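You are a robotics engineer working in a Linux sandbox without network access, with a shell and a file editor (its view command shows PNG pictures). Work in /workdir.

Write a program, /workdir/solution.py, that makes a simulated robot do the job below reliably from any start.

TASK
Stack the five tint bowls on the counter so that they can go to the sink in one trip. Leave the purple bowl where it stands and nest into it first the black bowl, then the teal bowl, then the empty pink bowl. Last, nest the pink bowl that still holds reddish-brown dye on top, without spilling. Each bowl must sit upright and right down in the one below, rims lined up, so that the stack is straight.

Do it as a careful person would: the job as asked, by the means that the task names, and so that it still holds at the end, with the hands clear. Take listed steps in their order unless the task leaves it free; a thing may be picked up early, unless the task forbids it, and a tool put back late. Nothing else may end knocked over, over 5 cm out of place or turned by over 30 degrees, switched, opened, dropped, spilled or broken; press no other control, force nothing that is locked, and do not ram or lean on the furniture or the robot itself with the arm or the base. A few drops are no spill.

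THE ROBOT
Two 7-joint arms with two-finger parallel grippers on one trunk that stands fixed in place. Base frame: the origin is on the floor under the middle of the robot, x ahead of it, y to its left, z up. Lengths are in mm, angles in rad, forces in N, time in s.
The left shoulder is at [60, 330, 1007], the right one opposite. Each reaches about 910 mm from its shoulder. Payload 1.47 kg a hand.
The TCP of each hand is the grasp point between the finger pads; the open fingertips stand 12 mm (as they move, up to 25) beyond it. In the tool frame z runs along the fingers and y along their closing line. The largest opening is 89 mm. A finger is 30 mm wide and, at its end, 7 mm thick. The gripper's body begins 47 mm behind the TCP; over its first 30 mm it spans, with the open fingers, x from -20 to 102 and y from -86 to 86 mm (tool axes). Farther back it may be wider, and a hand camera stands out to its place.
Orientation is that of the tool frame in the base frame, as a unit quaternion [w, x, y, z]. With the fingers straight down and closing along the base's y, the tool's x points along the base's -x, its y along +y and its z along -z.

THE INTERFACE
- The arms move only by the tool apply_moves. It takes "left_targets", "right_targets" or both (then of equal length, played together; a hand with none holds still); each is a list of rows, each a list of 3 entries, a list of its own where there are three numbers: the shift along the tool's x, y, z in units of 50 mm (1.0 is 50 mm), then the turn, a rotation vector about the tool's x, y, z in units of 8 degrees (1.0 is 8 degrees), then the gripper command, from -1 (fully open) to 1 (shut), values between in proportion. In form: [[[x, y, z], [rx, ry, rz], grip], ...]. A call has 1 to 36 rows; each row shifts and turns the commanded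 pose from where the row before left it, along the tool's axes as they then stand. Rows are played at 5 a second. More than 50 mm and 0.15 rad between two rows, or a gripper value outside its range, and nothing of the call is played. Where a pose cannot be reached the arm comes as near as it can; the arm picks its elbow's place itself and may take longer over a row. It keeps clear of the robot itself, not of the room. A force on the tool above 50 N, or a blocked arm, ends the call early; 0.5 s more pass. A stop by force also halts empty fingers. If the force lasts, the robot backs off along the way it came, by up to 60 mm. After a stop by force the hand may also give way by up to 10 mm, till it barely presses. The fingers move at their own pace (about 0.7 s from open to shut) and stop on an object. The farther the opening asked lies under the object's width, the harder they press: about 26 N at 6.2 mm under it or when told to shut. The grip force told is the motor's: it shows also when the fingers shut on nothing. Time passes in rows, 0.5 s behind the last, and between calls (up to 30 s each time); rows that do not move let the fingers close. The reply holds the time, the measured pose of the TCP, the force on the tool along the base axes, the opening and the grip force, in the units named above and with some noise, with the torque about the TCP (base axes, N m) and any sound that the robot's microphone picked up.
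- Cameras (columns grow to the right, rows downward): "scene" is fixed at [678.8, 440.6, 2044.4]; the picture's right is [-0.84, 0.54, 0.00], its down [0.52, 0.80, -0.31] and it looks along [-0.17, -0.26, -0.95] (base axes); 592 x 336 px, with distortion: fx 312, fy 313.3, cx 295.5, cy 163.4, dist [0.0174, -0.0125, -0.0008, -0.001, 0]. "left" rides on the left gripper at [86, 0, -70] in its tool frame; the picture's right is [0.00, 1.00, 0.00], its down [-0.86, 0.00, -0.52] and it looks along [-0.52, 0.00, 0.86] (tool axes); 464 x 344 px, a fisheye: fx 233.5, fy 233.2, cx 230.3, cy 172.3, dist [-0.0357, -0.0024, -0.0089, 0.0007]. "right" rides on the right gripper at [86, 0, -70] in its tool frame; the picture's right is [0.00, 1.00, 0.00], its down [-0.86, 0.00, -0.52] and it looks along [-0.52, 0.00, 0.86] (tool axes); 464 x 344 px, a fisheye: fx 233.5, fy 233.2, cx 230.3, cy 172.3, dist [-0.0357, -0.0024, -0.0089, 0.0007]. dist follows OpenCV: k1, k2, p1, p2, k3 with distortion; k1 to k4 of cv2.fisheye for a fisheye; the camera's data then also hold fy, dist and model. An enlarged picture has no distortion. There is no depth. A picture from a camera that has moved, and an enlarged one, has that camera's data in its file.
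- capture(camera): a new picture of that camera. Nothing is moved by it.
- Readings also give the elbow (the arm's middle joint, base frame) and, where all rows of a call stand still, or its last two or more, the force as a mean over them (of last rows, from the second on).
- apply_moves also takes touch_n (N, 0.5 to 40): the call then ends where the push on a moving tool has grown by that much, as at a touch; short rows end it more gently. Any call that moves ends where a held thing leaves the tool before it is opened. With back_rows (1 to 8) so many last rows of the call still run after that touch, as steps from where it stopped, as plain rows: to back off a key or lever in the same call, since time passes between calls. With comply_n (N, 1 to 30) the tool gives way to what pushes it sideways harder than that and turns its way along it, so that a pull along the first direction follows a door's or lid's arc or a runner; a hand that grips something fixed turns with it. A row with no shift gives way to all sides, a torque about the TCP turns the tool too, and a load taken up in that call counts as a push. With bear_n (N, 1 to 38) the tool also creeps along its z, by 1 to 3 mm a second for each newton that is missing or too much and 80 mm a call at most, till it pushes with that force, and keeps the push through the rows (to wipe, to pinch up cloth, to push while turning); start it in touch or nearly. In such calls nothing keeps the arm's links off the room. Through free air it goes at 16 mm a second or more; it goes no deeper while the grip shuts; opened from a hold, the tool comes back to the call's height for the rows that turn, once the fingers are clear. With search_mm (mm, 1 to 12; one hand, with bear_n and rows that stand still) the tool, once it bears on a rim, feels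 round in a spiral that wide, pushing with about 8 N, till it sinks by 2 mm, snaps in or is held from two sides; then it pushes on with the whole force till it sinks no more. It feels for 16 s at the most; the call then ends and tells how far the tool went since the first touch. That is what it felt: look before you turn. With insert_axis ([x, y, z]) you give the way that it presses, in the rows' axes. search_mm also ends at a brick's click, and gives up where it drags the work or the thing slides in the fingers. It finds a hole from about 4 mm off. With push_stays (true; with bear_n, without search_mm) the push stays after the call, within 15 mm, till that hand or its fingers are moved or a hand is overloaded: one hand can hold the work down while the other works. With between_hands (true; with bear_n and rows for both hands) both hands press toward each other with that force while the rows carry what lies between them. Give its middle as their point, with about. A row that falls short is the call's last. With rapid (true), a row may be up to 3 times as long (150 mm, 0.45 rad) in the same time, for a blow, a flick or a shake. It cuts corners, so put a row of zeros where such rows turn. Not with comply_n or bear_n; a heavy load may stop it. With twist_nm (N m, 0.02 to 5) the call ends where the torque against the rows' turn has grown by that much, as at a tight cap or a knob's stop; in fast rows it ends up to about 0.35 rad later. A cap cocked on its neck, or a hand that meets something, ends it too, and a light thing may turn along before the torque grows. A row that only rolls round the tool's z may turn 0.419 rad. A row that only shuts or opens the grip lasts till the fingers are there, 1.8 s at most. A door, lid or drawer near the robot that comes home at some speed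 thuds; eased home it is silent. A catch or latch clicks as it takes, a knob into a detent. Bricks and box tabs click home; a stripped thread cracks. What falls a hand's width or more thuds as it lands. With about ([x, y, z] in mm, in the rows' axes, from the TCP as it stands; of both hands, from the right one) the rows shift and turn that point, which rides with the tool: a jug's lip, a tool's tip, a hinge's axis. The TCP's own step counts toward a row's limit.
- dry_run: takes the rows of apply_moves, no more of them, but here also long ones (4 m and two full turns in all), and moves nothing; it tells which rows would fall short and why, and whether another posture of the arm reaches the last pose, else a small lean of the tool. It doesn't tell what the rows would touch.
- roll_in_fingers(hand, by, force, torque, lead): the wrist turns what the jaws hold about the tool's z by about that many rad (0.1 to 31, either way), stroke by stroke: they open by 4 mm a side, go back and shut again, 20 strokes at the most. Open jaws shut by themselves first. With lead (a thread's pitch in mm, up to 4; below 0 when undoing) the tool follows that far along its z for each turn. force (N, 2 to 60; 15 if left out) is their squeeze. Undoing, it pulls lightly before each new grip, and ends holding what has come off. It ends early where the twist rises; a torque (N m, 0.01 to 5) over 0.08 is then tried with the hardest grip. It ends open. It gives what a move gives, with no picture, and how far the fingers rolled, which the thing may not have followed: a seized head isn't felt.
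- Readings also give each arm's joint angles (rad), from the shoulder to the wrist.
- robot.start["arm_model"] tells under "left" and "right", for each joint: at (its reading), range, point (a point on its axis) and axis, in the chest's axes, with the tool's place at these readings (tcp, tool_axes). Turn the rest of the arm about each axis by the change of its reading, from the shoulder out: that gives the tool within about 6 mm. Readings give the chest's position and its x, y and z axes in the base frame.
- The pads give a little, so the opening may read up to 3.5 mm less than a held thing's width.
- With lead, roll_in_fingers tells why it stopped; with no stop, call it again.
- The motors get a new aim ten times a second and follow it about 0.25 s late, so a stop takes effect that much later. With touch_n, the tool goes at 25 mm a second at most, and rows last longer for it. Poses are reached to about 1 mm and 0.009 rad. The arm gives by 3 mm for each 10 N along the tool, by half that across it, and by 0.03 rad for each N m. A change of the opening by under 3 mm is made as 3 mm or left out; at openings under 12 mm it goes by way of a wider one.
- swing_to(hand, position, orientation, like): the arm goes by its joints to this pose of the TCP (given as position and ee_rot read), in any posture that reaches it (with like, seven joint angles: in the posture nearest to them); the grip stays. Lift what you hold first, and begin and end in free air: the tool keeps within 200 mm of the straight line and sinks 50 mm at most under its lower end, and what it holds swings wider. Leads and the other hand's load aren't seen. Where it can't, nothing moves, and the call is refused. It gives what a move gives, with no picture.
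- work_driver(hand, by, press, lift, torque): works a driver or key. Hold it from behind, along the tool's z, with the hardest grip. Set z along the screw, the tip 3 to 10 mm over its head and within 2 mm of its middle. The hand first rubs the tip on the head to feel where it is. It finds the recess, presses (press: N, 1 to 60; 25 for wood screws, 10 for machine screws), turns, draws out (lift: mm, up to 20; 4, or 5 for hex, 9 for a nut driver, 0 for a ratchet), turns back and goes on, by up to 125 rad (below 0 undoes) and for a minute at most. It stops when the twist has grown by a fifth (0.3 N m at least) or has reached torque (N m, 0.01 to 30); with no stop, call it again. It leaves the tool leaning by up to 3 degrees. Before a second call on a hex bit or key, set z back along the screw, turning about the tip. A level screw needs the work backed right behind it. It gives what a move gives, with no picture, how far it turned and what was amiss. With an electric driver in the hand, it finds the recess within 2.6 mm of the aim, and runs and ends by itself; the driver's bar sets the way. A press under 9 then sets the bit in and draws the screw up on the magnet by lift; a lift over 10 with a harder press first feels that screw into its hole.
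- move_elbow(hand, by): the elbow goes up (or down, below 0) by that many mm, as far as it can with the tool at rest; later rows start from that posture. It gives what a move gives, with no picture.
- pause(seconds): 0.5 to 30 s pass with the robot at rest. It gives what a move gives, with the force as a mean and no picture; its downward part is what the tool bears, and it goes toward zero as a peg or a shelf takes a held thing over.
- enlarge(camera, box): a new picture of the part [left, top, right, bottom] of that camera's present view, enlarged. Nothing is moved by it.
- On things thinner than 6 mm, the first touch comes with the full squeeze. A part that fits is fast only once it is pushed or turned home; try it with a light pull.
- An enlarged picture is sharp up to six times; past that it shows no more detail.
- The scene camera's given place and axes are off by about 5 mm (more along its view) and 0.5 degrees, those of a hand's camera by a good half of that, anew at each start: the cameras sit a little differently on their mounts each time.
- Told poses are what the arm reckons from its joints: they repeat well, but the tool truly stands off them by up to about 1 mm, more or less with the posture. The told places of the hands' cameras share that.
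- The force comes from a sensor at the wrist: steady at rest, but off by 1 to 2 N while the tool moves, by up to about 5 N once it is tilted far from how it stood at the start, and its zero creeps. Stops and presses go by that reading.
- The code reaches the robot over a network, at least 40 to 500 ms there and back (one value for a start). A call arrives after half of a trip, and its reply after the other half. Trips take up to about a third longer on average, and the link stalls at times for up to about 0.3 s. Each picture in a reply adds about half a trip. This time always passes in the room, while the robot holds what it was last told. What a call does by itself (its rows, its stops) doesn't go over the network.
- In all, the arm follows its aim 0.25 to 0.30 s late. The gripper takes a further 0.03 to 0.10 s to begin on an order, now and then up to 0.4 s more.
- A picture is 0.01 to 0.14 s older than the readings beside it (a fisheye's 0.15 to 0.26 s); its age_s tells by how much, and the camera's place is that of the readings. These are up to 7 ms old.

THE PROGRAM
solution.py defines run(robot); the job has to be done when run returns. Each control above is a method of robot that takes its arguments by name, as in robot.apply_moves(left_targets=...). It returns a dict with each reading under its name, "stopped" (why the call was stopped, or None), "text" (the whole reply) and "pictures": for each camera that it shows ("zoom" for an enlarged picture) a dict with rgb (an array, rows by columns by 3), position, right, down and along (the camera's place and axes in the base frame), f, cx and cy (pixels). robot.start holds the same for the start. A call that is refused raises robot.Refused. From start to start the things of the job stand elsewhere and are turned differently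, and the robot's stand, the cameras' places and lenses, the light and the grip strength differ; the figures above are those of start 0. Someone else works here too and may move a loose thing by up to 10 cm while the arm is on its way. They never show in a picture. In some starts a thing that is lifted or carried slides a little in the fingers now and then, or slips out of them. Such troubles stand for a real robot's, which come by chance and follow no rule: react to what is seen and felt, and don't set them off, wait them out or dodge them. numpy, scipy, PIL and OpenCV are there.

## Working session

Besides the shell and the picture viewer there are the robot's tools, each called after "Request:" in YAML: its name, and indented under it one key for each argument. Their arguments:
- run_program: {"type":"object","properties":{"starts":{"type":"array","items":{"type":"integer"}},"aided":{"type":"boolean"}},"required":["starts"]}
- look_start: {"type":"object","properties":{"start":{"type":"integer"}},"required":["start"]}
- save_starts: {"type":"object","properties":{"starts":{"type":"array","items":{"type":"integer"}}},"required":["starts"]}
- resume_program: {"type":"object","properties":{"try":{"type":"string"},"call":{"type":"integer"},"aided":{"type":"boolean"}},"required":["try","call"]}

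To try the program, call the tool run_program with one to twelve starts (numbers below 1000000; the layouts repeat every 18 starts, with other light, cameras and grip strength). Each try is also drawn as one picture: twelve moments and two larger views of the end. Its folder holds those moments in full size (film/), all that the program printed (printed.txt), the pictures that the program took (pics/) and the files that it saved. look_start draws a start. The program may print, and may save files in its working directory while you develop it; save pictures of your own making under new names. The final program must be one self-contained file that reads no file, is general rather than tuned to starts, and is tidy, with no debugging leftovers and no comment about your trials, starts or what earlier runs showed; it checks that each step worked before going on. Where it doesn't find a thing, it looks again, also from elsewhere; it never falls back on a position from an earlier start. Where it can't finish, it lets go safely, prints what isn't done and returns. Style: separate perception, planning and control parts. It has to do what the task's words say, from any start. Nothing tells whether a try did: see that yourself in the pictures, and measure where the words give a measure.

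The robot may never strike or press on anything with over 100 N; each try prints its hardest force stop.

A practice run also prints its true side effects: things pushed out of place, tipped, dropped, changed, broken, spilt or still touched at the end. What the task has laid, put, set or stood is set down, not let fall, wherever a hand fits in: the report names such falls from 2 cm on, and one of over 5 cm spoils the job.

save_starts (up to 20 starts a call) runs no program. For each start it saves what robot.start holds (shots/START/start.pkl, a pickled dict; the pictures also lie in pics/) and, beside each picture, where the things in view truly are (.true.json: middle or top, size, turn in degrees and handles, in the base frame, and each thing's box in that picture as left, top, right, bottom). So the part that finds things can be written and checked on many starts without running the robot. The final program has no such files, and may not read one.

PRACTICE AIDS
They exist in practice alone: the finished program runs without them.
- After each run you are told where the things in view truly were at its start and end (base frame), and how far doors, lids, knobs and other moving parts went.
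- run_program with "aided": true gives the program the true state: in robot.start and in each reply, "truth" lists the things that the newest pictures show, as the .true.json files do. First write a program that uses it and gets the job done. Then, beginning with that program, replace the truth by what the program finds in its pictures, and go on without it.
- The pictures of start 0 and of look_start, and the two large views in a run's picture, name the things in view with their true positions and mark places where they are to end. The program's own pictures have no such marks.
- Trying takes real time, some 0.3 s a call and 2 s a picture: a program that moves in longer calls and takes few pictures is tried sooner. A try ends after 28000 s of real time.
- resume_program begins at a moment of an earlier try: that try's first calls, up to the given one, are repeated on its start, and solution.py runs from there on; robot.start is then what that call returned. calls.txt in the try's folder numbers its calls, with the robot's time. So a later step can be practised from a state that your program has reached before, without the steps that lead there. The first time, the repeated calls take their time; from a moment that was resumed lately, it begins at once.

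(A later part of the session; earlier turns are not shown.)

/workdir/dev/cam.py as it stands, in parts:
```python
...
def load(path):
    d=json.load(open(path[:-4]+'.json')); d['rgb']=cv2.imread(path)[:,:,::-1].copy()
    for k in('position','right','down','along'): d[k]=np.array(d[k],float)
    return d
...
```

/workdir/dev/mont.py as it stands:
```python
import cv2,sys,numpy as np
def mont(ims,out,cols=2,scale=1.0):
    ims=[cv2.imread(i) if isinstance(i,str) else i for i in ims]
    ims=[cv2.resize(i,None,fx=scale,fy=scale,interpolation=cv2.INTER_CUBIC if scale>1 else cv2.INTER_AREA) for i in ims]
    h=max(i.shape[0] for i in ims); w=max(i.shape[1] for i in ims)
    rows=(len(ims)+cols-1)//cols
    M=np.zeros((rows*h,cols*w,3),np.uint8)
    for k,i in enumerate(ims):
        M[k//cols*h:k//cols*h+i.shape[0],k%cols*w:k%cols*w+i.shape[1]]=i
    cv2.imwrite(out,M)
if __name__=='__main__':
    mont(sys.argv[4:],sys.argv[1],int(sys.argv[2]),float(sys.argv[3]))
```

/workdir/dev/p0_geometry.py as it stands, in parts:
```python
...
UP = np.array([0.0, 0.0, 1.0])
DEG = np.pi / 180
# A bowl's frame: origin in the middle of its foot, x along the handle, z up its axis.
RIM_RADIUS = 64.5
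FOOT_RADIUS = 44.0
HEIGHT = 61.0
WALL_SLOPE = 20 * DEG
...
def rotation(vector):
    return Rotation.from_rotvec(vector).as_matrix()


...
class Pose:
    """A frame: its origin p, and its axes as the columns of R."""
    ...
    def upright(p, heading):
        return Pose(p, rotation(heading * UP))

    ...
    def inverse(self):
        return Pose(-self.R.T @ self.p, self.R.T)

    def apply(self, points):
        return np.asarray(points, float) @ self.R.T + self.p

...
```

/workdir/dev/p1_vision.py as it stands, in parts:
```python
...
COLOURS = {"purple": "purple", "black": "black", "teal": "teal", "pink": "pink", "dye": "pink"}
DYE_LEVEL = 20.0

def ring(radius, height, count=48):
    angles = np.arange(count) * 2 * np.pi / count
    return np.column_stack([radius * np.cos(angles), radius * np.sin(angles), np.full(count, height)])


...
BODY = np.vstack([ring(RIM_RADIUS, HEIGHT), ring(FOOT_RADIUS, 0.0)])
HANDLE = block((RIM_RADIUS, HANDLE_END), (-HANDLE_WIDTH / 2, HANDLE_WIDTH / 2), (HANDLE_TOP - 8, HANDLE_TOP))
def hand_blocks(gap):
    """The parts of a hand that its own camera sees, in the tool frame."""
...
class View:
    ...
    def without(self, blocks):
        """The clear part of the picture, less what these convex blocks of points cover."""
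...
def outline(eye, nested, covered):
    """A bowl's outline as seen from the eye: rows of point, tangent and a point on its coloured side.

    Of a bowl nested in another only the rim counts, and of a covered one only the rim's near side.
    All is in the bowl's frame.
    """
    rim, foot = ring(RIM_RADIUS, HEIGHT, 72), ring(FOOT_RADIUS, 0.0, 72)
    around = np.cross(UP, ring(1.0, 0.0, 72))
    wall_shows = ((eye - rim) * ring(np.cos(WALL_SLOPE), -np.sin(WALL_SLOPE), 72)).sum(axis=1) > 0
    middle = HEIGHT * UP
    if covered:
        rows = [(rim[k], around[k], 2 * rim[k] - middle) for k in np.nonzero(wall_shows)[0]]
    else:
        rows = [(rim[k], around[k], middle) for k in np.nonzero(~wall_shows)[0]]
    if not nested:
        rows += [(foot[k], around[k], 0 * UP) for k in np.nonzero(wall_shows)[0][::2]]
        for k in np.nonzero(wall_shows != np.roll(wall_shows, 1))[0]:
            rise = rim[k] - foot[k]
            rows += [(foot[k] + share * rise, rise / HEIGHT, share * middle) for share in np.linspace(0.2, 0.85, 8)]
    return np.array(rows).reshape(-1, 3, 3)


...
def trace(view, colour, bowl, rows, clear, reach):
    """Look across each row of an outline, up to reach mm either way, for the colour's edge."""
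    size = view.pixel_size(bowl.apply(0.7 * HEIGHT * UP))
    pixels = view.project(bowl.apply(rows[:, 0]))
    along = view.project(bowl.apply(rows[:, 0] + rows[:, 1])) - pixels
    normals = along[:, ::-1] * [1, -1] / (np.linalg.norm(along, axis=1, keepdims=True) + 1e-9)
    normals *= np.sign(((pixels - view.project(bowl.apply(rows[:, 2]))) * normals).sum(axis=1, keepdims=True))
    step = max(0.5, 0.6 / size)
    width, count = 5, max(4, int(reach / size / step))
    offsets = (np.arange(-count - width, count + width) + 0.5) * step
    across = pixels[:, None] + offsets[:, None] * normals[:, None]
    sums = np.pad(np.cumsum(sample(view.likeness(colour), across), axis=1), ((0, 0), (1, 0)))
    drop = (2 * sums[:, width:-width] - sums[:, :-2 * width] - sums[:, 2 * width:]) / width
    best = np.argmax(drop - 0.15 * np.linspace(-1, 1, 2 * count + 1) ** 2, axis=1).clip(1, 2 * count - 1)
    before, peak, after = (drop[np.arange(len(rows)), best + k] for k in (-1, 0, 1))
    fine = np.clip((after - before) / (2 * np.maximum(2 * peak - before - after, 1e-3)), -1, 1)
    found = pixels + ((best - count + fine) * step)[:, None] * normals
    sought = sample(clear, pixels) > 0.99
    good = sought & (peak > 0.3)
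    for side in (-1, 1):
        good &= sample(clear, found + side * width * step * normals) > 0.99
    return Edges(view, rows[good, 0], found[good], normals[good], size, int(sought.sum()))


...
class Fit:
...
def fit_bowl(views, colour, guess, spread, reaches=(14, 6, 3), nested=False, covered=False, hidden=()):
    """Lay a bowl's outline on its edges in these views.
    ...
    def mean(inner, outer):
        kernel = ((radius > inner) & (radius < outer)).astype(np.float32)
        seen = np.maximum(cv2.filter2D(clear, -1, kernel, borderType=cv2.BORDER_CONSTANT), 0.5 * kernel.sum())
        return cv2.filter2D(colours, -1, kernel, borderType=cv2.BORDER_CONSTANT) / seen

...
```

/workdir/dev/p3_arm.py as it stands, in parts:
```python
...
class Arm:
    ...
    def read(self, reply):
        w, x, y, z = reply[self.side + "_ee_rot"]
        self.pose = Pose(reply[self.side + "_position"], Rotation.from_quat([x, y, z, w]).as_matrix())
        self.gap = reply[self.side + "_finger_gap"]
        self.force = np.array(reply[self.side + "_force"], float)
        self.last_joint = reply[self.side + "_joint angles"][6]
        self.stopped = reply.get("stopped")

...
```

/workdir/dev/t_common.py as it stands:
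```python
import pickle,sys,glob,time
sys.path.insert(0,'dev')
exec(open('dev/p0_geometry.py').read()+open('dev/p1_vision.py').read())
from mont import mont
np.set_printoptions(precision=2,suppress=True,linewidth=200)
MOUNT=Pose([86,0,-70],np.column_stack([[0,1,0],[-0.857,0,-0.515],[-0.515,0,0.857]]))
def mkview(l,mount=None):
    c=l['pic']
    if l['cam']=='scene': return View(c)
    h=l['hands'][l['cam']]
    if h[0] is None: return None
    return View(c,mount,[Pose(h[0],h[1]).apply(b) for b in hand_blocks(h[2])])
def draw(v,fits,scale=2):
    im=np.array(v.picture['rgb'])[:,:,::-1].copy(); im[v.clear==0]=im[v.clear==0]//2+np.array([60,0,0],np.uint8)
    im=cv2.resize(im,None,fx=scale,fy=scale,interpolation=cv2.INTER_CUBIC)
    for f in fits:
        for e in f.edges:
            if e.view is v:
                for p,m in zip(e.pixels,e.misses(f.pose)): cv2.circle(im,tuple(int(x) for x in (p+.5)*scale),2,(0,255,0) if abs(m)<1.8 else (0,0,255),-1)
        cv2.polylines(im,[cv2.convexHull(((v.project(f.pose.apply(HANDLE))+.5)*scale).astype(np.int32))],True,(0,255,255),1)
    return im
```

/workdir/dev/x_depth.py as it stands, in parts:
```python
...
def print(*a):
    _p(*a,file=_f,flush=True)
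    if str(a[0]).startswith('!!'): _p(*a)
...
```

```bash
cd /workdir && python3 - <<'E'
s=open('dev/p0_geometry.py').read()
s=s.replace("RIM_RADIUS = 64.5\nFOOT_RADIUS = 44.0\nHEIGHT = 61.0","RIM_RADIUS = 67.5\nFOOT_RADIUS = 43.0\nFOOT_EDGE = 2.5\nHEIGHT = 60.2")
open('dev/p0_geometry.py','w').write(s)
s=open('dev/p1_vision.py').read()
s=s.replace("rim, foot = ring(RIM_RADIUS, HEIGHT, 72), ring(FOOT_RADIUS, 0.0, 72)","rim, foot = ring(RIM_RADIUS, HEIGHT, 72), ring(FOOT_RADIUS, FOOT_EDGE, 72)")
s=s.replace("found = pixels + ((best - count + fine) * step)[:, None] * normals","found = pixels + ((best - count + fine) * step + EDGE_INSET[colour])[:, None] * normals")
s=s.replace("DYE_LEVEL = 20.0","EDGE_INSET = {\"purple\": 0.9, \"black\": 0.5, \"teal\": 0.3, \"pink\": 0.05}\nDYE_LEVEL = 20.0")
open('dev/p1_vision.py','w').write(s)
E
cat > dev/t_held.py <<'E'
exec(open('dev/t_common.py').read())
M=pickle.load(open('dev/mounts.pkl','rb'))
def mountpose(x): return Pose(x[:3],rotation(np.array(x[3:6])*DEG))
ims=[]
for j,f in enumerate(sorted(glob.glob('runs/006_start*/log.pkl'))):
    L=pickle.load(open(f,'rb')); cur=None; out=[]
    for i,l in enumerate(L):
        if l['cam']=='scene' or l['held'] is None: continue
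        n=l['held']; side=l['cam']
        if side!={'black':'left','pink':'left'}.get(n,'right'): continue
        tool=Pose(*l['hands'][side][:2]); gap=l['hands'][side][2]
        if l['tag']=='shut':
            if out: print(f[9:16],' | '.join(out))
            out=[]; cur=tool.inverse()@Pose.upright(*l['bowls'][n]) if gap>20 else None
        if cur is None or l['tag']=='trouble': continue
        v=mkview(l,mountpose(M[2*j+(side=='right')]))
        g=tool@cur if l['tag']!='left' else last
        t0=time.time()
        F=fit_bowl([v],COLOURS[n],g,(10,5,10,5*DEG,10*DEG,0),(20,8,3),nested=True)
        last=F.pose
        up=F.pose.R.T@UP/DEG
        p,h=l['bowls'][n]; e=F.pose.R.T@(F.pose.apply(31*UP)-p-31*UP)
        if l['tag']!='left': cur=tool.inverse()@F.pose
        out.append(f"{n[:2]+' ' if l['tag']=='shut' else ''}{l['tag'][:2]} {up[0]:.1f},{up[1]:.1f}/{l['info'].get(n,['?'])[0]} e{e[0]:.0f},{e[1]:.0f},{e[2]:.0f} s{F.share:.2f}")
        if F.share<.8 and len(ims)<6: ims.append(draw(v,[F],1.4))
    if out: print(f[9:16],' | '.join(out))
print(time.time()-t0)
if ims: mont(ims,'pics/a.png',3)
E
python3 dev/t_held.py
```

```text
start10 bl sh 1.9,2.0/0 e1,0,1 s0.59 | li 1.9,2.1/0 e2,1,1 s0.73 | be 2.4,3.1/0 e2,0,-0 s0.71 | ab -0.3,0.7/0 e1,0,1 s0.88 | ne -0.0,0.9/0 e1,-0,1 s0.71 | to -0.7,0.8/0 e1,0,1 s0.74 | le -0.8,0.4/0 e1,-0,1 s0.79
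start10 te sh -0.1,-0.2/0 e-0,-0,0 s0.86 | li 0.0,-0.3/0 e-1,-0,1 s0.86 | be 0.1,-0.2/0 e-0,0,1 s0.85 | ab -0.2,-0.1/0 e0,-1,1 s0.88 | ne -0.4,-0.1/0 e0,-1,1 s0.88 | to -0.2,-0.2/0 e0,-1,0 s0.88 | le -1.4,0.2/0 e1,-1,0 s0.93
start10 pi sh -0.5,0.0/0 e0,-0,-0 s0.86 | li -0.3,-0.0/0 e0,-0,1 s0.86 | be 1.1,0.9/1 e2,-0,1 s0.85 | ab 0.0,0.4/1 e0,-1,-1 s0.86 | ne 0.1,0.8/1 e1,-1,0 s0.83 | to -0.7,0.6/0 e1,0,0 s0.85 | le -0.4,0.6/0 e1,0,0 s0.89
start10 dy sh -0.1,0.8/0 e1,-0,-1 s0.90 | li 0.1,0.8/0 e1,0,-1 s0.92 | be 1.7,-0.1/0 e1,-1,1 s0.93 | ab 0.2,0.4/1 e-1,0,-0 s0.83 | ne -1.1,0.3/1 e0,-1,-0 s0.85 | to -0.4,-0.5/0 e0,-1,0 s0.83 | le -2.3,0.2/0 e1,-0,-0 s0.85
start11 bl sh -0.2,0.5/0 e1,0,1 s0.87 | li -0.5,0.0/1 e-0,-0,1 s0.81 | be -0.4,0.9/0 e-0,-0,1 s0.85 | ab -0.0,0.1/1 e-0,1,0 s0.77 | ne -0.8,0.1/0 e0,1,1 s0.85 | to -0.9,-0.1/1 e-1,0,1 s0.87 | le -1.3,0.3/0 e0,1,0 s0.85
start11 te sh -0.2,0.4/0 e-0,-0,-0 s0.87 | li 0.2,0.7/1 e0,-0,0 s0.87 | be -0.3,0.4/0 e1,0,0 s0.87 | ab -0.9,0.1/0 e0,0,0 s0.87 | ne -0.5,0.1/0 e0,-0,-0 s0.87 | to -0.9,0.1/0 e1,0,1 s0.87 | le -0.8,-0.1/0 e1,-0,1 s0.93
start11 pi sh 1.8,2.0/0 e1,-0,-1 s0.93 | li 1.8,1.9/0 e1,-1,0 s0.89 | be -0.0,-0.7/0 e0,-0,0 s0.89 | ab 0.6,0.1/0 e-0,1,0 s0.93 | ne 0.8,0.2/1 e-0,1,0 s0.91 | to 0.2,0.1/1 e-0,0,1 s0.91 | le 0.3,-0.3/1 e-0,0,-0 s0.92
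start11 dy sh -0.2,-0.1/0 e0,-0,-0 s0.87 | li -0.1,-0.2/0 e-0,0,0 s0.87 | be 1.1,-0.6/0 e1,-1,1 s0.87 | ab -0.4,0.1/0 e0,0,-0 s0.79 | ne -0.8,-0.1/0 e-0,-0,-0 s0.78 | to -1.2,0.2/1 e0,-0,0 s0.78 | le -2.8,0.3/1 e1,-1,-0 s0.79
start12 bl sh -0.9,1.2/0 e0,-0,-0 s0.72 | li -1.6,1.4/0 e-0,-0,1 s0.83 | be -2.0,1.6/0 e-0,0,1 s0.85 | ab 2.4,0.1/3 e1,1,-1 s0.82 | ne 2.4,0.5/3 e0,1,-1 s0.76 | to 1.9,0.3/2 e1,0,0 s0.78 | le -0.0,0.3/1 e1,1,0 s0.79
start12 te sh -0.1,-0.7/0 e-0,0,-0 s0.89 | li 0.4,-0.1/1 e0,-0,-0 s0.90 | be 0.2,-0.7/0 e0,-1,0 s0.87 | ab 0.8,1.1/2 e-1,-0,-1 s0.87 | ne 1.6,0.0/2 e-0,-0,-1 s0.84 | to 1.0,0.4/2 e0,-0,-1 s0.84 | le -0.3,0.7/2 e1,0,-2 s0.93
start12 pi sh 0.3,0.6/0 e2,-1,1 s0.84 | li -0.3,1.1/1 e1,-0,1 s0.85 | be -1.3,1.5/0 e0,-0,2 s0.85 | ab -0.4,-0.0/0 e1,0,1 s0.87 | ne -0.5,0.6/0 e0,1,1 s0.82 | to -0.9,0.7/1 e1,0,2 s0.84 | le -1.0,0.7/1 e1,0,2 s0.79
start12 dy sh -0.3,0.2/0 e0,-0,-1 s0.89 | li -0.3,-0.1/0 e-0,0,-0 s0.89 | be 8.0,0.2/9 e-0,-1,-3 s0.85 | ab 8.8,1.4/9 e-0,-1,-2 s0.64 | ab 8.9,0.8/9 e-1,-1,-3 s0.69
start13 bl sh -0.3,0.8/0 e0,0,0 s0.80 | li 2.8,0.4/3 e1,1,-0 s0.74 | be 2.9,0.6/3 e0,1,0 s0.78 | ab 5.7,0.2/6 e0,-0,-2 s0.92 | ne 3.2,0.1/3 e1,0,-0 s0.83 | to 0.5,0.1/1 e1,0,1 s0.86 | le -0.5,0.1/1 e1,1,0 s0.88
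start13 te sh 0.0,-0.7/0 e1,0,0 s0.89 | li 0.4,-0.5/0 e1,-0,0 s0.87 | be 0.1,-0.4/0 e0,-0,1 s0.87 | ab -1.9,0.8/0 e0,-0,-0 s0.84 | ne -0.8,-0.1/0 e1,-0,0 s0.86 | to -0.9,0.4/0 e1,-1,0 s0.89 | le -1.7,0.5/0 e2,-1,0 s0.93
start13 pi sh -0.4,0.0/0 e0,-1,-0 s0.85 | li -0.1,-0.1/0 e1,-0,-0 s0.87 | be 1.2,0.4/1 e0,-0,1 s0.85 | ab 3.4,-0.2/4 e0,0,-1 s0.93 | ne 3.4,-0.0/4 e1,1,-1 s0.90 | to 1.8,0.2/2 e0,0,-1 s0.79 | le 1.3,0.2/2 e0,-0,-1 s0.90
start13 dy sh -0.1,-0.4/0 e-0,-0,-0 s0.86 | li -0.1,-0.5/0 e-0,-0,1 s0.86 | be -0.2,-1.5/0 e-0,-0,1 s0.89 | ab 2.8,-0.5/3 e0,0,-1 s0.69 | ne 1.0,-0.4/3 e1,-0,-1 s0.72 | to 1.3,-0.4/3 e0,0,-1 s0.74 | le -0.5,-0.5/3 e2,-1,-2 s0.79
start14 bl sh 0.1,0.4/0 e-0,1,0 s0.86 | li 0.2,1.0/0 e-0,0,1 s0.81 | be -0.7,0.4/0 e-1,1,0 s0.84 | ab -0.0,0.4/0 e0,1,0 s0.75 | ne -0.1,-0.1/0 e0,1,1 s0.75 | to -0.5,0.6/0 e-0,1,1 s0.77 | le -0.2,0.5/0 e1,1,1 s0.86
start14 te sh -0.2,-0.3/0 e0,-0,0 s0.86 | li 0.1,-0.8/0 e0,-0,0 s0.86 | be -0.4,-0.8/1 e0,-0,1 s0.86 | ab -1.7,0.4/0 e-0,0,0 s0.87 | ne -0.8,-0.1/0 e0,1,-0 s0.84 | to -1.6,-0.4/1 e1,-0,0 s0.86 | le -1.5,-0.4/1 e1,-0,0 s0.90
start14 pi sh 0.1,-1.1/0 e1,-1,1 s0.86 | li 0.0,-1.2/0 e0,-1,1 s0.87 | be 0.6,-0.3/0 e1,0,1 s0.87 | ab -1.2,-0.8/1 e-0,1,1 s0.87 | ne -0.1,-0.2/0 e-0,1,0 s0.86 | to -0.7,-0.1/1 e-0,0,1 s0.86 | le -0.6,0.1/1 e0,1,1 s0.89
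start14 dy sh 0.1,-0.1/0 e0,0,-0 s0.86 | li -0.2,0.6/0 e0,-0,0 s0.88 | be 0.9,-0.0/1 e0,-0,1 s0.85 | ab -1.6,1.2/0 e-0,0,1 s0.76 | ne -2.1,0.8/0 e1,0,0 s0.78 | to -2.2,0.5/1 e0,-0,1 s0.78 | le -3.3,0.8/1 e1,-1,0 s0.82
start15 bl sh 0.0,0.2/0 e0,0,0 s0.87 | li -0.2,0.8/1 e1,1,1 s0.85 | be 0.4,1.1/0 e0,0,1 s0.80 | ab -0.2,0.6/0 e1,1,1 s0.82 | ne 0.3,0.9/0 e1,1,1 s0.76 | to 0.3,1.0/1 e1,1,1 s0.75 | le -0.5,0.9/1 e2,1,0 s0.83
start15 te sh -0.4,-1.0/0 e0,-1,1 s0.87 | li -0.2,-1.0/0 e0,-1,2 s0.87 | be -0.4,-1.2/0 e1,-1,2 s0.87 | ab -1.1,-0.0/1 e0,-0,1 s0.84 | ne 0.1,-0.4/0 e1,-0,1 s0.89 | to -0.4,0.1/0 e1,-0,1 s0.84 | le -1.5,0.2/0 e1,-1,1 s0.90
start15 pi sh -0.3,-0.0/0 e1,0,0 s0.85 | li -0.1,-0.1/0 e1,0,1 s0.85 | be 1.0,0.2/0 e1,1,2 s0.87 | ab 0.4,0.2/0 e1,1,1 s0.84 | ne 0.4,0.1/0 e1,1,0 s0.83 | to -0.4,0.1/1 e1,0,1 s0.82 | le -0.4,0.1/0 e1,-0,1 s0.89
start15 dy sh 0.4,-1.1/0 e-0,-0,0 s0.85 | li 0.5,-0.7/0 e-0,0,1 s0.90 | be -0.6,-0.2/1 e0,0,0 s0.84 | ab -1.4,0.1/0 e1,0,0 s0.77 | ne -3.0,0.5/1 e0,-1,0 s0.80 | to -1.1,-0.1/1 e1,-0,0 s0.79 | le -3.2,0.1/1 e1,-0,-1 s0.72
start16 bl sh -0.5,0.4/0 e0,-0,-0 s0.72 | li 0.0,0.5/0 e1,-0,0 s0.82 | ab 0.0,-0.1/1 e1,0,0 s0.81 | ne 0.3,0.3/0 e1,-0,1 s0.83 | to -0.3,0.3/0 e1,0,-0 s0.83 | le -0.5,0.8/0 e2,-0,0 s0.92
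start16 te sh -0.1,-0.5/0 e0,-0,0 s0.87 | li 0.1,-1.0/0 e0,-1,1 s0.89 | be 0.2,-1.5/1 e0,-1,1 s0.89 | ab -0.6,-0.6/0 e0,-0,0 s0.86 | ne -0.3,-0.4/0 e0,-0,-0 s0.87 | to -0.6,-0.4/0 e1,-1,0 s0.87 | le -1.6,-0.1/1 e1,-1,0 s0.88
start16 pi sh 0.0,-0.8/0 e-0,-0,-0 s0.88 | li -0.1,-0.4/0 e-0,-0,1 s0.89 | be 0.0,-0.5/0 e0,-0,1 s0.86 | ab -1.0,-0.1/0 e1,-0,0 s0.88 | ne -0.9,-0.0/0 e0,0,0 s0.84 | to -1.0,0.2/1 e1,-0,0 s0.83 | le -0.8,0.1/0 e1,-0,-0 s0.90
start16 dy sh 0.5,-0.5/0 e1,1,0 s0.86 | li 0.3,-0.1/0 e-0,0,0 s0.87 | be 0.7,-1.3/1 e-0,-0,1 s0.84 | ab -1.2,0.4/0 e0,0,1 s0.79 | ne -0.2,-0.7/0 e1,-0,0 s0.78 | to -0.3,-0.5/0 e1,-0,0 s0.75 | le -2.5,-0.3/0 e0,-0,-0 s0.83
start17 bl sh -0.6,0.3/0 e1,2,1 s0.85 | li -0.8,0.3/0 e-0,2,1 s0.87 | be -0.3,0.1/0 e1,1,2 s0.87 | ab -0.2,0.1/0 e0,2,1 s0.82 | ne -0.1,0.9/0 e1,2,0 s0.79 | to -0.5,0.6/0 e0,2,1 s0.82 | le -0.8,0.5/0 e1,2,2 s0.88
start17 te sh -0.4,-1.2/0 e0,-0,0 s0.85 | li -0.2,-1.2/0 e0,-0,1 s0.85 | be 0.1,-1.2/0 e1,0,0 s0.85 | ab -1.1,-0.3/0 e1,0,1 s0.84 | ne -0.2,-0.5/0 e0,0,-0 s0.84 | to -0.6,-0.2/0 e0,0,0 s0.84 | le -1.5,-0.2/0 e1,0,0 s0.93
start17 pi sh -0.0,0.6/0 e0,-1,-0 s0.86 | li 0.2,0.1/1 e1,-1,0 s0.86 | be 0.0,0.1/0 e0,1,1 s0.84 | ab -1.6,-0.4/1 e-0,1,0 s0.89 | ne -0.2,-0.1/0 e1,1,1 s0.85 | to -0.7,-0.3/1 e0,2,1 s0.87 | le -0.8,-0.3/1 e-0,2,1 s0.88
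start17 dy sh -0.2,-0.4/0 e-1,0,-1 s0.87 | li 0.0,-0.7/0 e-1,0,-0 s0.87 | be 0.8,-1.7/0 e0,-1,2 s0.85 | ab -0.6,-0.4/0 e0,0,1 s0.75 | ne -1.4,-0.1/0 e0,-0,-0 s0.79 | to -1.3,-0.2/1 e0,0,1 s0.76 | le -2.9,-0.1/1 e2,-0,-1 s0.83
start6/ bl sh -0.6,0.1/0 e-0,-0,-1 s0.82 | li -0.3,0.6/0 e0,0,-1 s0.82 | be 0.0,0.4/0 e0,-0,-0 s0.76 | ab -0.5,0.6/0 e1,-0,0 s0.69 | ne -0.4,1.0/0 e1,-0,-0 s0.71 | to -0.5,0.9/0 e0,-0,0 s0.74 | le -0.3,1.9/0 e1,-0,0 s0.82
start6/ te sh -0.1,-0.2/0 e0,-0,-1 s0.82 | li 0.2,-0.3/0 e-0,-1,0 s0.83 | be 0.5,-0.7/0 e0,0,-0 s0.83 | ab 0.4,0.5/1 e1,1,-0 s0.79 | ne 0.1,-0.3/0 e1,-0,-0 s0.82 | to -0.5,-0.3/0 e1,1,-1 s0.83 | le -1.0,-0.4/0 e1,1,-0 s0.92
start6/ pi sh 2.3,1.9/0 e2,-0,-1 s0.91 | li 2.5,1.9/0 e2,-0,-0 s0.91 | be 0.7,1.0/0 e1,-1,-0 s0.91 | ab 0.3,0.6/0 e0,-1,-1 s0.91 | ne -0.8,1.0/1 e-0,0,-1 s0.93 | to -0.5,0.7/0 e1,-0,-0 s0.93 | le -0.3,0.8/0 e1,-0,-0 s0.92
start6/ dy sh -0.1,-0.2/0 e-0,0,-1 s0.87 | li -0.4,0.1/1 e-0,0,0 s0.87 | be 0.2,-1.1/0 e0,-0,1 s0.88 | ab -1.3,1.1/1 e-0,0,-0 s0.77 | ne -2.6,2.0/1 e0,0,0 s0.77 | to -1.4,0.6/0 e-0,0,1 s0.79 | le -2.6,0.6/0 e1,-0,-1 s0.83
start7/ bl sh -0.2,0.4/0 e1,0,0 s0.88 | li -0.8,0.4/1 e-0,0,1 s0.80 | be -0.9,0.4/0 e1,1,1 s0.88 | ab -0.0,-0.1/0 e1,-0,1 s0.78 | ne 0.0,-0.3/0 e1,0,1 s0.85 | to -0.2,-0.1/0 e1,-0,1 s0.86 | le -0.1,0.4/0 e2,-0,1 s0.90
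start7/ te sh 0.4,-0.6/0 e1,-0,0 s0.83 | li 0.7,-0.7/0 e0,-1,1 s0.83 | be 0.6,-1.0/0 e0,-1,0 s0.83 | ab 0.1,-0.2/0 e0,-1,1 s0.81 | ne -0.4,-0.0/0 e1,-1,-0 s0.83 | to -0.4,0.1/0 e1,-1,1 s0.83 | le -1.3,0.5/0 e2,-1,1 s0.93
start7/ pi sh -0.4,0.0/0 e1,0,-0 s0.86 | li -1.2,0.4/1 e-0,0,1 s0.86 | be -0.1,0.9/1 e1,0,2 s0.86 | ab -0.7,-0.2/0 e0,0,1 s0.85 | ne -0.9,0.3/1 e0,0,1 s0.86 | to -1.3,0.2/1 e1,0,1 s0.81 | le -1.1,0.1/1 e0,-1,0 s0.89
start7/ dy sh 0.1,-0.4/0 e-0,0,-0 s0.82 | li 0.2,-0.0/0 e0,-0,0 s0.84 | be 0.7,-1.5/0 e0,-1,1 s0.84 | ab -0.2,-0.2/0 e0,-0,0 s0.74 | ne -0.7,-0.0/0 e0,-0,-0 s0.74 | to -0.9,-0.6/1 e1,0,0 s0.77 | le -2.9,0.1/1 e2,-0,-0 s0.82
start8/ bl sh 0.6,0.9/0 e2,-0,-1 s0.78 | li -0.7,1.0/0 e1,0,-1 s0.82 | be -0.7,1.6/0 e1,0,-1 s0.77 | ab -0.7,-0.0/0 e1,0,-0 s0.80 | ne -0.5,0.0/0 e0,0,-0 s0.83 | to -0.7,0.2/1 e1,1,-0 s0.85 | le -1.5,0.2/0 e1,0,-0 s0.89
start8/ te sh 0.1,-0.3/0 e1,0,0 s0.84 | li 0.2,-0.3/0 e0,0,0 s0.84 | be -0.1,-0.7/0 e-0,-0,1 s0.87 | ab -1.2,0.9/1 e-0,0,0 s0.87 | ne -0.9,-0.1/0 e0,-0,-0 s0.83 | to -1.0,0.1/1 e1,0,0 s0.84 | le -1.8,0.1/1 e1,0,0 s0.93
start8/ pi sh -0.7,0.2/0 e1,-1,-0 s0.88 | li -0.7,0.5/0 e1,-0,1 s0.86 | be 0.4,1.2/1 e1,0,1 s0.88 | ab -0.7,0.5/0 e0,-1,0 s0.84 | ne -0.4,0.6/0 e0,-0,0 s0.83 | to -0.7,0.5/0 e1,-1,-0 s0.81 | le -1.1,0.4/0 e-0,-0,-0 s0.89
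start8/ dy sh -0.0,-0.1/0 e0,0,0 s0.85 | li -0.5,-0.6/1 e0,-0,1 s0.87 | be 0.0,-1.2/0 e1,-0,2 s0.87 | ab -0.8,-0.4/0 e-0,-0,1 s0.78 | ne -1.5,0.1/0 e0,0,0 s0.79 | to -1.7,0.1/1 e0,-1,0 s0.76 | le -3.3,-0.4/1 e-0,-0,-0 s0.85
start9/ bl sh -0.1,-0.3/0 e0,-0,-1 s0.88 | li -0.4,-0.4/0 e1,1,0 s0.88 | be -0.0,0.1/0 e1,-0,1 s0.85 | ab -0.8,0.1/0 e2,-0,-0 s0.66 | ne -0.0,0.7/0 e1,0,0 s0.83 | to -0.4,0.6/0 e2,0,0 s0.82 | le -1.2,0.4/0 e2,0,-0 s0.86
start9/ te sh 0.1,-0.4/0 e0,-0,-0 s0.83 | li 0.5,-1.1/1 e0,-1,0 s0.83 | be 0.5,-1.4/1 e0,-1,1 s0.83 | ab -1.3,0.3/0 e-0,-0,-0 s0.81 | ne -0.4,-0.1/0 e0,-1,-1 s0.82 | to -0.7,-0.4/1 e-0,-0,-0 s0.83 | le -1.6,0.1/0 e1,-1,-0 s0.93
start9/ pi sh -0.8,0.0/0 e0,-0,-1 s0.85 | li -0.5,-0.4/0 e1,-0,0 s0.87 | be 0.7,-0.5/1 e1,0,0 s0.85 | ab -0.5,0.2/0 e1,0,-0 s0.82 | ne -0.7,-0.4/1 e1,-0,-1 s0.82 | to -0.6,-0.5/1 e1,0,-0 s0.81 | le -0.8,-0.4/1 e0,0,-0 s0.90
start9/ dy sh -0.0,0.2/0 e0,-0,-1 s0.83 | li 0.3,-0.1/0 e0,-0,-0 s0.83 | be 1.0,-0.7/0 e0,-1,1 s0.85 | ab -1.7,1.3/0 e-1,-0,-1 s0.76 | ne -2.5,0.7/0 e-0,-0,-1 s0.78 | to -2.1,0.4/1 e-0,-1,-1 s0.78 | le -3.7,0.7/1 e0,-0,-1 s0.83
0.027085304260253906
```

```bash
cd /workdir && python3 - <<'E'
s=open('dev/t_held.py').read()
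s=s.replace("if F.share<.8 and len(ims)<6: ims.append(draw(v,[F],1.4))","if (f[9:16],n,l['tag']) in [('start10','black','shut'),('start6/','pink','shut'),('start6/','dye','near'),('start9/','dye','left'),('start13','dye','near'),('start10','teal','left')]: ims.append(draw(v,[F],1.5))")
open('dev/t_held2.py','w').write(s)
E
python3 dev/t_held2.py >/dev/null
```

```text
(no output)
```

View /workdir/pics/a.png

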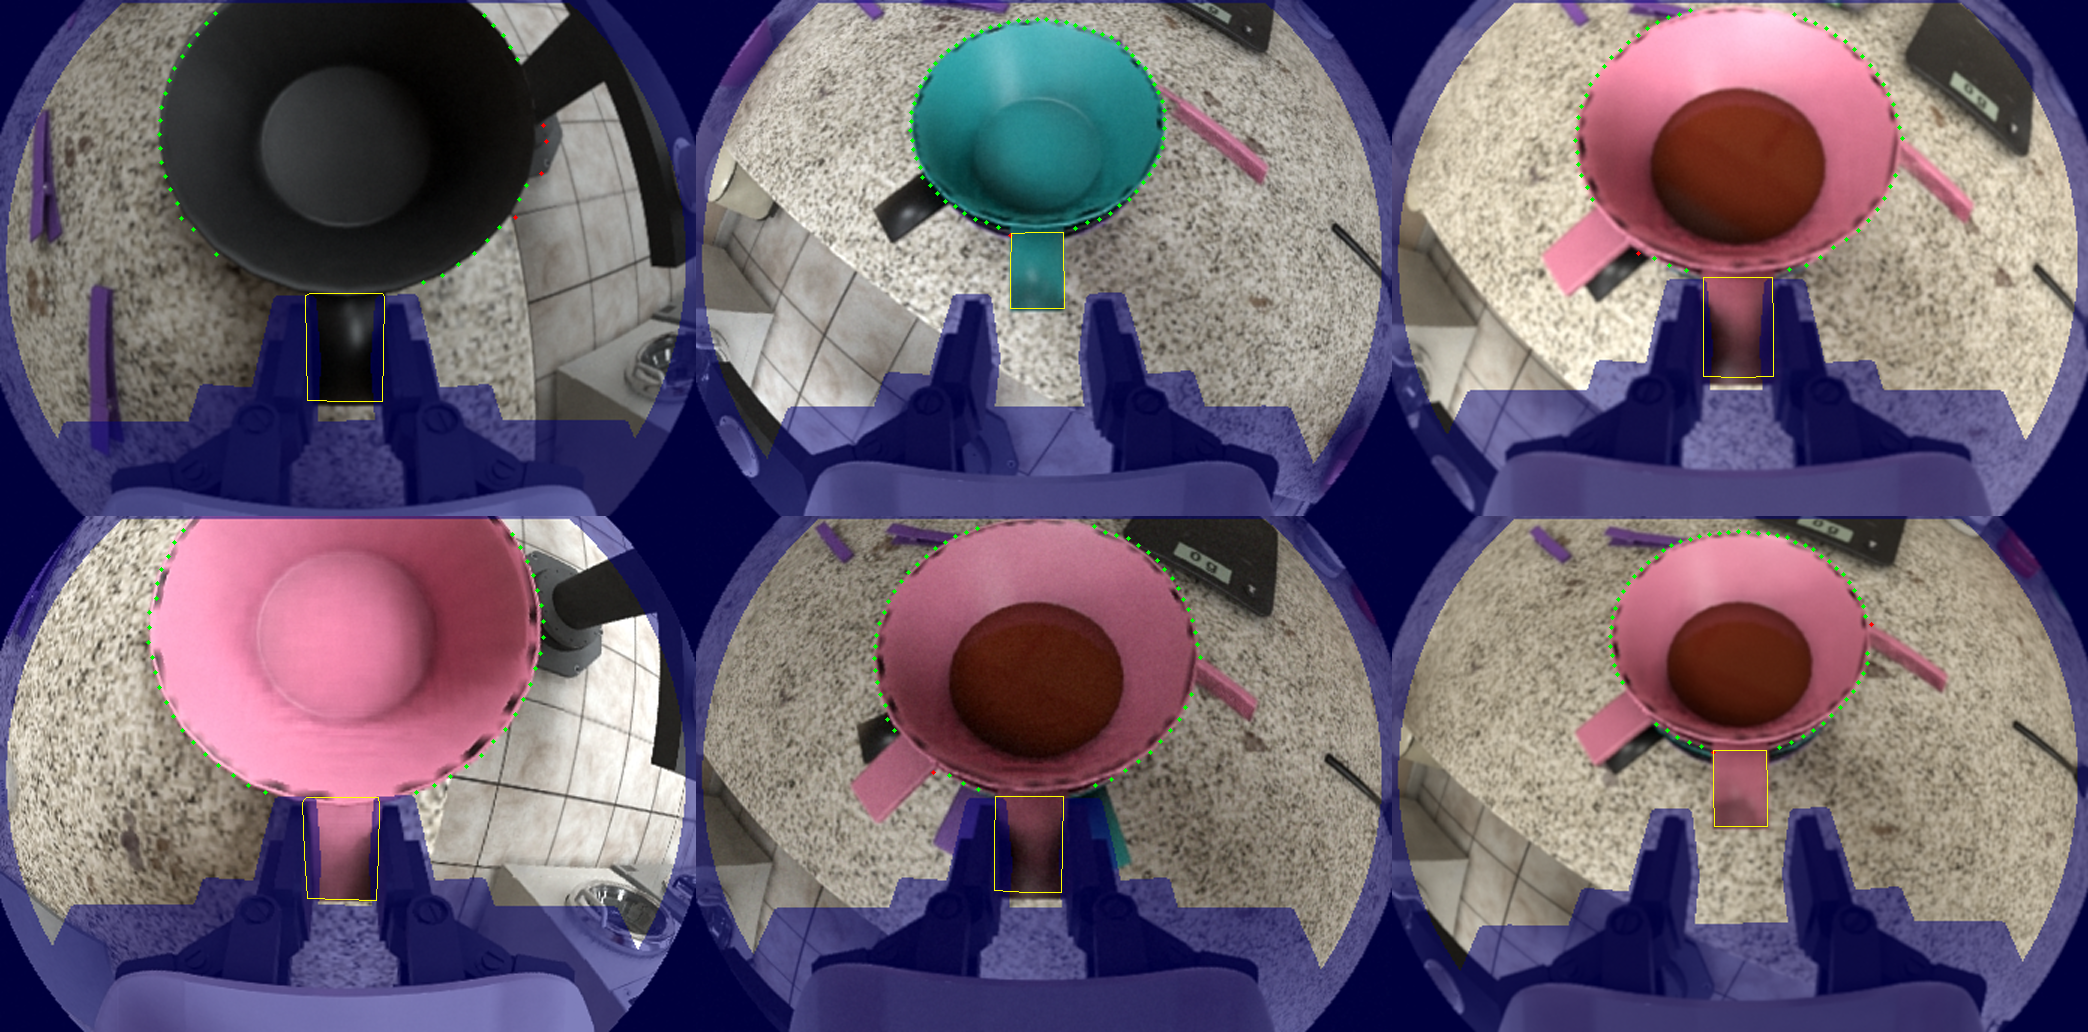

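```bash
cd /workdir && cat > dev/t_held3.py <<'E'
exec(open('dev/t_common.py').read())
M=pickle.load(open('dev/mounts.pkl','rb'))
def mountpose(x): return Pose(x[:3],rotation(np.array(x[3:6])*DEG))
ims=[]; order=list(COLOURS); R={}
for j,f in enumerate(sorted(glob.glob('runs/006_start*/log.pkl'))):
    L=pickle.load(open(f,'rb')); out=[]
    for i,l in enumerate(L[:-1]):
        m=L[i+1]
        if l['tag'] not in('above','left') or m['tag']!=l['tag'] or m['cam']==l['cam'] or l['held'] is None: continue
        n=l['held']
        if l['cam']!={'black':'left','pink':'left'}.get(n,'right'): continue
        tool=Pose(*l['hands'][l['cam']][:2])
        vs=[mkview(k,mountpose(M[2*j+(k['cam']=='right')])) for k in(l,m)]
        vs[1].clear=vs[1].without([tool.apply(b) for b in hand_blocks(l['hands'][l['cam']][2])])
        g=Pose.upright(*m['bowls'][n]); hid=[g.apply(HANDLE)]
        if n=='dye':
            low=Pose.upright(*m['bowls']['pink']); low.p[2]=m['bowls']['teal'][0][2]+15
            if l['tag']=='left': g=Pose.upright(low.p+15*UP,g.heading)
            for v in vs:
                pass
            hid+=[low.apply(HANDLE),low.apply(BODY)]
        F=fit_bowl(vs,COLOURS[n],g,(10,10,10,5*DEG,10*DEG,0),(14,6,3),nested=l['tag']=='left' or n=='black',hidden=hid)
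        up=F.pose.R.T@UP/DEG
        t=l['info'].get(n,['?'])[0]
        out.append(f"{n[:2]} {l['tag'][:2]} {up[0]:.1f},{up[1]:.1f}/{t} s{F.share:.2f} {[len(e.points) for e in F.edges]}")
        if t!='?' and t<=1: R.setdefault((n,l['tag']),[]).append(up[:2])
        if j==3 and n in('black','dye'): ims+=[draw(v,[F],1.5) for v in vs]
    print(f[9:16],' | '.join(out))
for k,v in R.items(): print(k,np.mean(v,0),np.std(v,0))
mont(ims,'pics/a.png',4)
E
python3 dev/t_held3.py
```

```text
start10 bl ab -0.1,1.5/0 s0.92 [45, 33] | bl le -0.3,1.5/0 s0.84 [46, 32] | te ab -0.3,0.8/0 s0.84 [62, 65] | te le -1.0,0.4/0 s0.97 [67, 36] | pi ab -0.0,0.6/1 s0.95 [56, 67] | pi le -0.5,0.9/0 s0.96 [65, 37] | dy ab 0.4,1.3/1 s0.87 [55, 48] | dy le -1.1,1.0/0 s0.86 [40, 32]
start11 bl ab 0.4,0.1/1 s0.82 [49, 33] | bl le -0.7,0.0/0 s0.90 [63, 33] | te ab -1.2,0.6/0 s0.81 [55, 65] | te le -1.2,0.1/0 s0.93 [67, 37] | pi ab -0.2,-0.2/0 s0.97 [41, 66] | pi le -0.2,-0.4/1 s0.98 [45, 37] | dy ab -1.2,0.2/0 s0.87 [45, 49] | dy le -0.5,0.2/1 s0.85 [41, 33]
start12 bl ab 1.8,0.4/3 s0.80 [56, 36] | bl le -1.4,0.3/1 s0.82 [59, 34] | te ab 0.7,1.2/2 s0.76 [58, 66] | te le -0.2,0.6/2 s0.90 [67, 37] | pi ab -2.8,-0.8/0 s0.84 [53, 63] | pi le -1.9,1.3/1 s0.83 [57, 38] | dy ab 9.1,2.0/9 s0.78 [42, 54] | dy ab 9.1,2.1/9 s0.64 [43, 50]
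start13 bl ab 5.9,1.1/6 s0.85 [67, 39] | bl le -0.5,0.9/1 s0.80 [63, 34] | te ab -1.4,0.7/0 s0.78 [54, 65] | te le -1.9,0.5/0 s0.88 [67, 35] | pi ab 3.0,-0.6/4 s0.85 [65, 66] | pi le 1.7,0.4/2 s0.94 [65, 40] | dy ab 2.7,-0.5/3 s0.74 [49, 39] | dy le 0.5,-1.0/3 s0.75 [39, 26]
start14 bl ab 0.0,0.1/0 s0.88 [51, 37] | bl le -0.4,0.3/0 s0.91 [62, 34] | te ab -1.2,-0.0/0 s0.79 [54, 67] | te le -1.6,-0.8/1 s0.97 [65, 37] | pi ab -2.0,-1.4/1 s0.83 [55, 60] | pi le -0.6,-0.0/1 s0.90 [65, 38] | dy ab -0.7,0.8/0 s0.90 [45, 49] | dy le -1.3,0.2/1 s0.87 [40, 35]
start15 bl ab 0.4,1.1/0 s0.90 [57, 29] | bl le -0.5,1.4/1 s0.88 [61, 29] | te ab -1.2,-1.3/1 s0.70 [53, 63] | te le -1.5,-0.9/0 s0.96 [65, 33] | pi ab -0.0,-0.1/0 s0.94 [58, 65] | pi le -0.8,-0.1/0 s0.95 [64, 34] | dy ab -1.1,-0.7/0 s0.85 [40, 42] | dy le -0.2,-1.2/1 s0.49 [31, 9]
start16 bl ab -0.0,0.3/1 s0.88 [54, 30] | bl le -0.6,1.0/0 s0.92 [66, 29] | te ab -0.4,-0.6/0 s0.76 [55, 63] | te le -1.5,-0.3/1 s0.93 [63, 35] | pi ab -0.6,-0.5/0 s0.97 [56, 64] | pi le -0.6,-0.0/0 s0.97 [65, 35] | dy ab -1.3,0.1/0 s0.89 [44, 45] | dy le -0.6,0.2/0 s0.84 [39, 32]
start17 bl ab -0.7,0.5/0 s0.86 [52, 32] | bl le -0.6,1.1/0 s0.89 [63, 31] | te ab -1.6,1.5/0 s0.83 [56, 66] | te le -1.5,1.0/0 s0.89 [67, 37] | pi ab -1.2,-0.4/1 s0.95 [54, 66] | pi le -0.6,-0.3/1 s0.93 [63, 37] | dy ab -1.0,1.1/0 s0.83 [48, 50] | dy le -2.1,1.3/1 s0.73 [40, 31]
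start6/ bl ab -1.4,-0.4/0 s0.76 [49, 29] | bl le -0.5,0.6/0 s0.85 [58, 33] | te ab 0.3,1.0/1 s0.76 [58, 64] | te le -0.9,0.1/0 s0.90 [67, 35] | pi ab -0.2,-1.7/0 s0.79 [41, 58] | pi le -2.0,0.2/0 s0.96 [46, 38] | dy ab -0.7,0.9/1 s0.73 [47, 38] | dy le -1.6,0.5/0 s0.62 [37, 16]
start7/ bl ab 0.0,0.6/0 s0.86 [52, 32] | bl le -0.2,0.9/0 s0.93 [66, 31] | te ab -0.5,0.5/0 s0.75 [59, 66] | te le -1.4,0.6/0 s0.94 [67, 37] | pi ab -0.9,-0.4/0 s0.95 [55, 66] | pi le -0.9,0.5/1 s0.98 [65, 37] | dy ab -1.2,0.9/0 s0.86 [47, 49] | dy le -0.7,0.7/1 s0.89 [40, 35]
start8/ bl ab -0.7,-0.5/0 s0.90 [53, 37] | bl le -1.4,-0.0/0 s0.90 [64, 35] | te ab -0.9,0.0/1 s0.75 [58, 66] | te le -2.0,-0.4/1 s0.90 [67, 37] | pi ab -1.1,-0.7/0 s0.87 [55, 59] | pi le -1.2,0.5/0 s0.93 [65, 39] | dy ab -0.6,0.1/0 s0.72 [47, 37] | dy le -3.2,0.1/1 s0.79 [40, 27]
start9/ bl ab -1.5,0.1/0 s0.76 [46, 33] | bl le -1.7,0.3/0 s0.88 [62, 32] | te ab -1.5,1.7/0 s0.81 [58, 67] | te le -1.3,1.0/0 s0.99 [67, 37] | pi ab -1.6,-0.6/0 s0.83 [55, 60] | pi le -1.1,-0.5/1 s0.86 [65, 37] | dy ab -1.1,2.3/0 s0.81 [48, 51] | dy le -2.2,1.9/1 s0.85 [38, 35]
('black', 'above') [-0.36  0.35] [0.64 0.59]
('black', 'left') [-0.73  0.69] [0.47 0.49]
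('teal', 'above') [-0.9   0.45] [0.58 0.84]
('teal', 'left') [-1.44  0.12] [0.3  0.62]
('pink', 'above') [-0.98 -0.56] [0.86 0.59]
('pink', 'left') [-0.94  0.2 ] [0.54 0.54]
('dye', 'above') [-0.84  0.71] [0.47 0.79]
('dye', 'left') [-1.33  0.5 ] [0.88 0.79]
```

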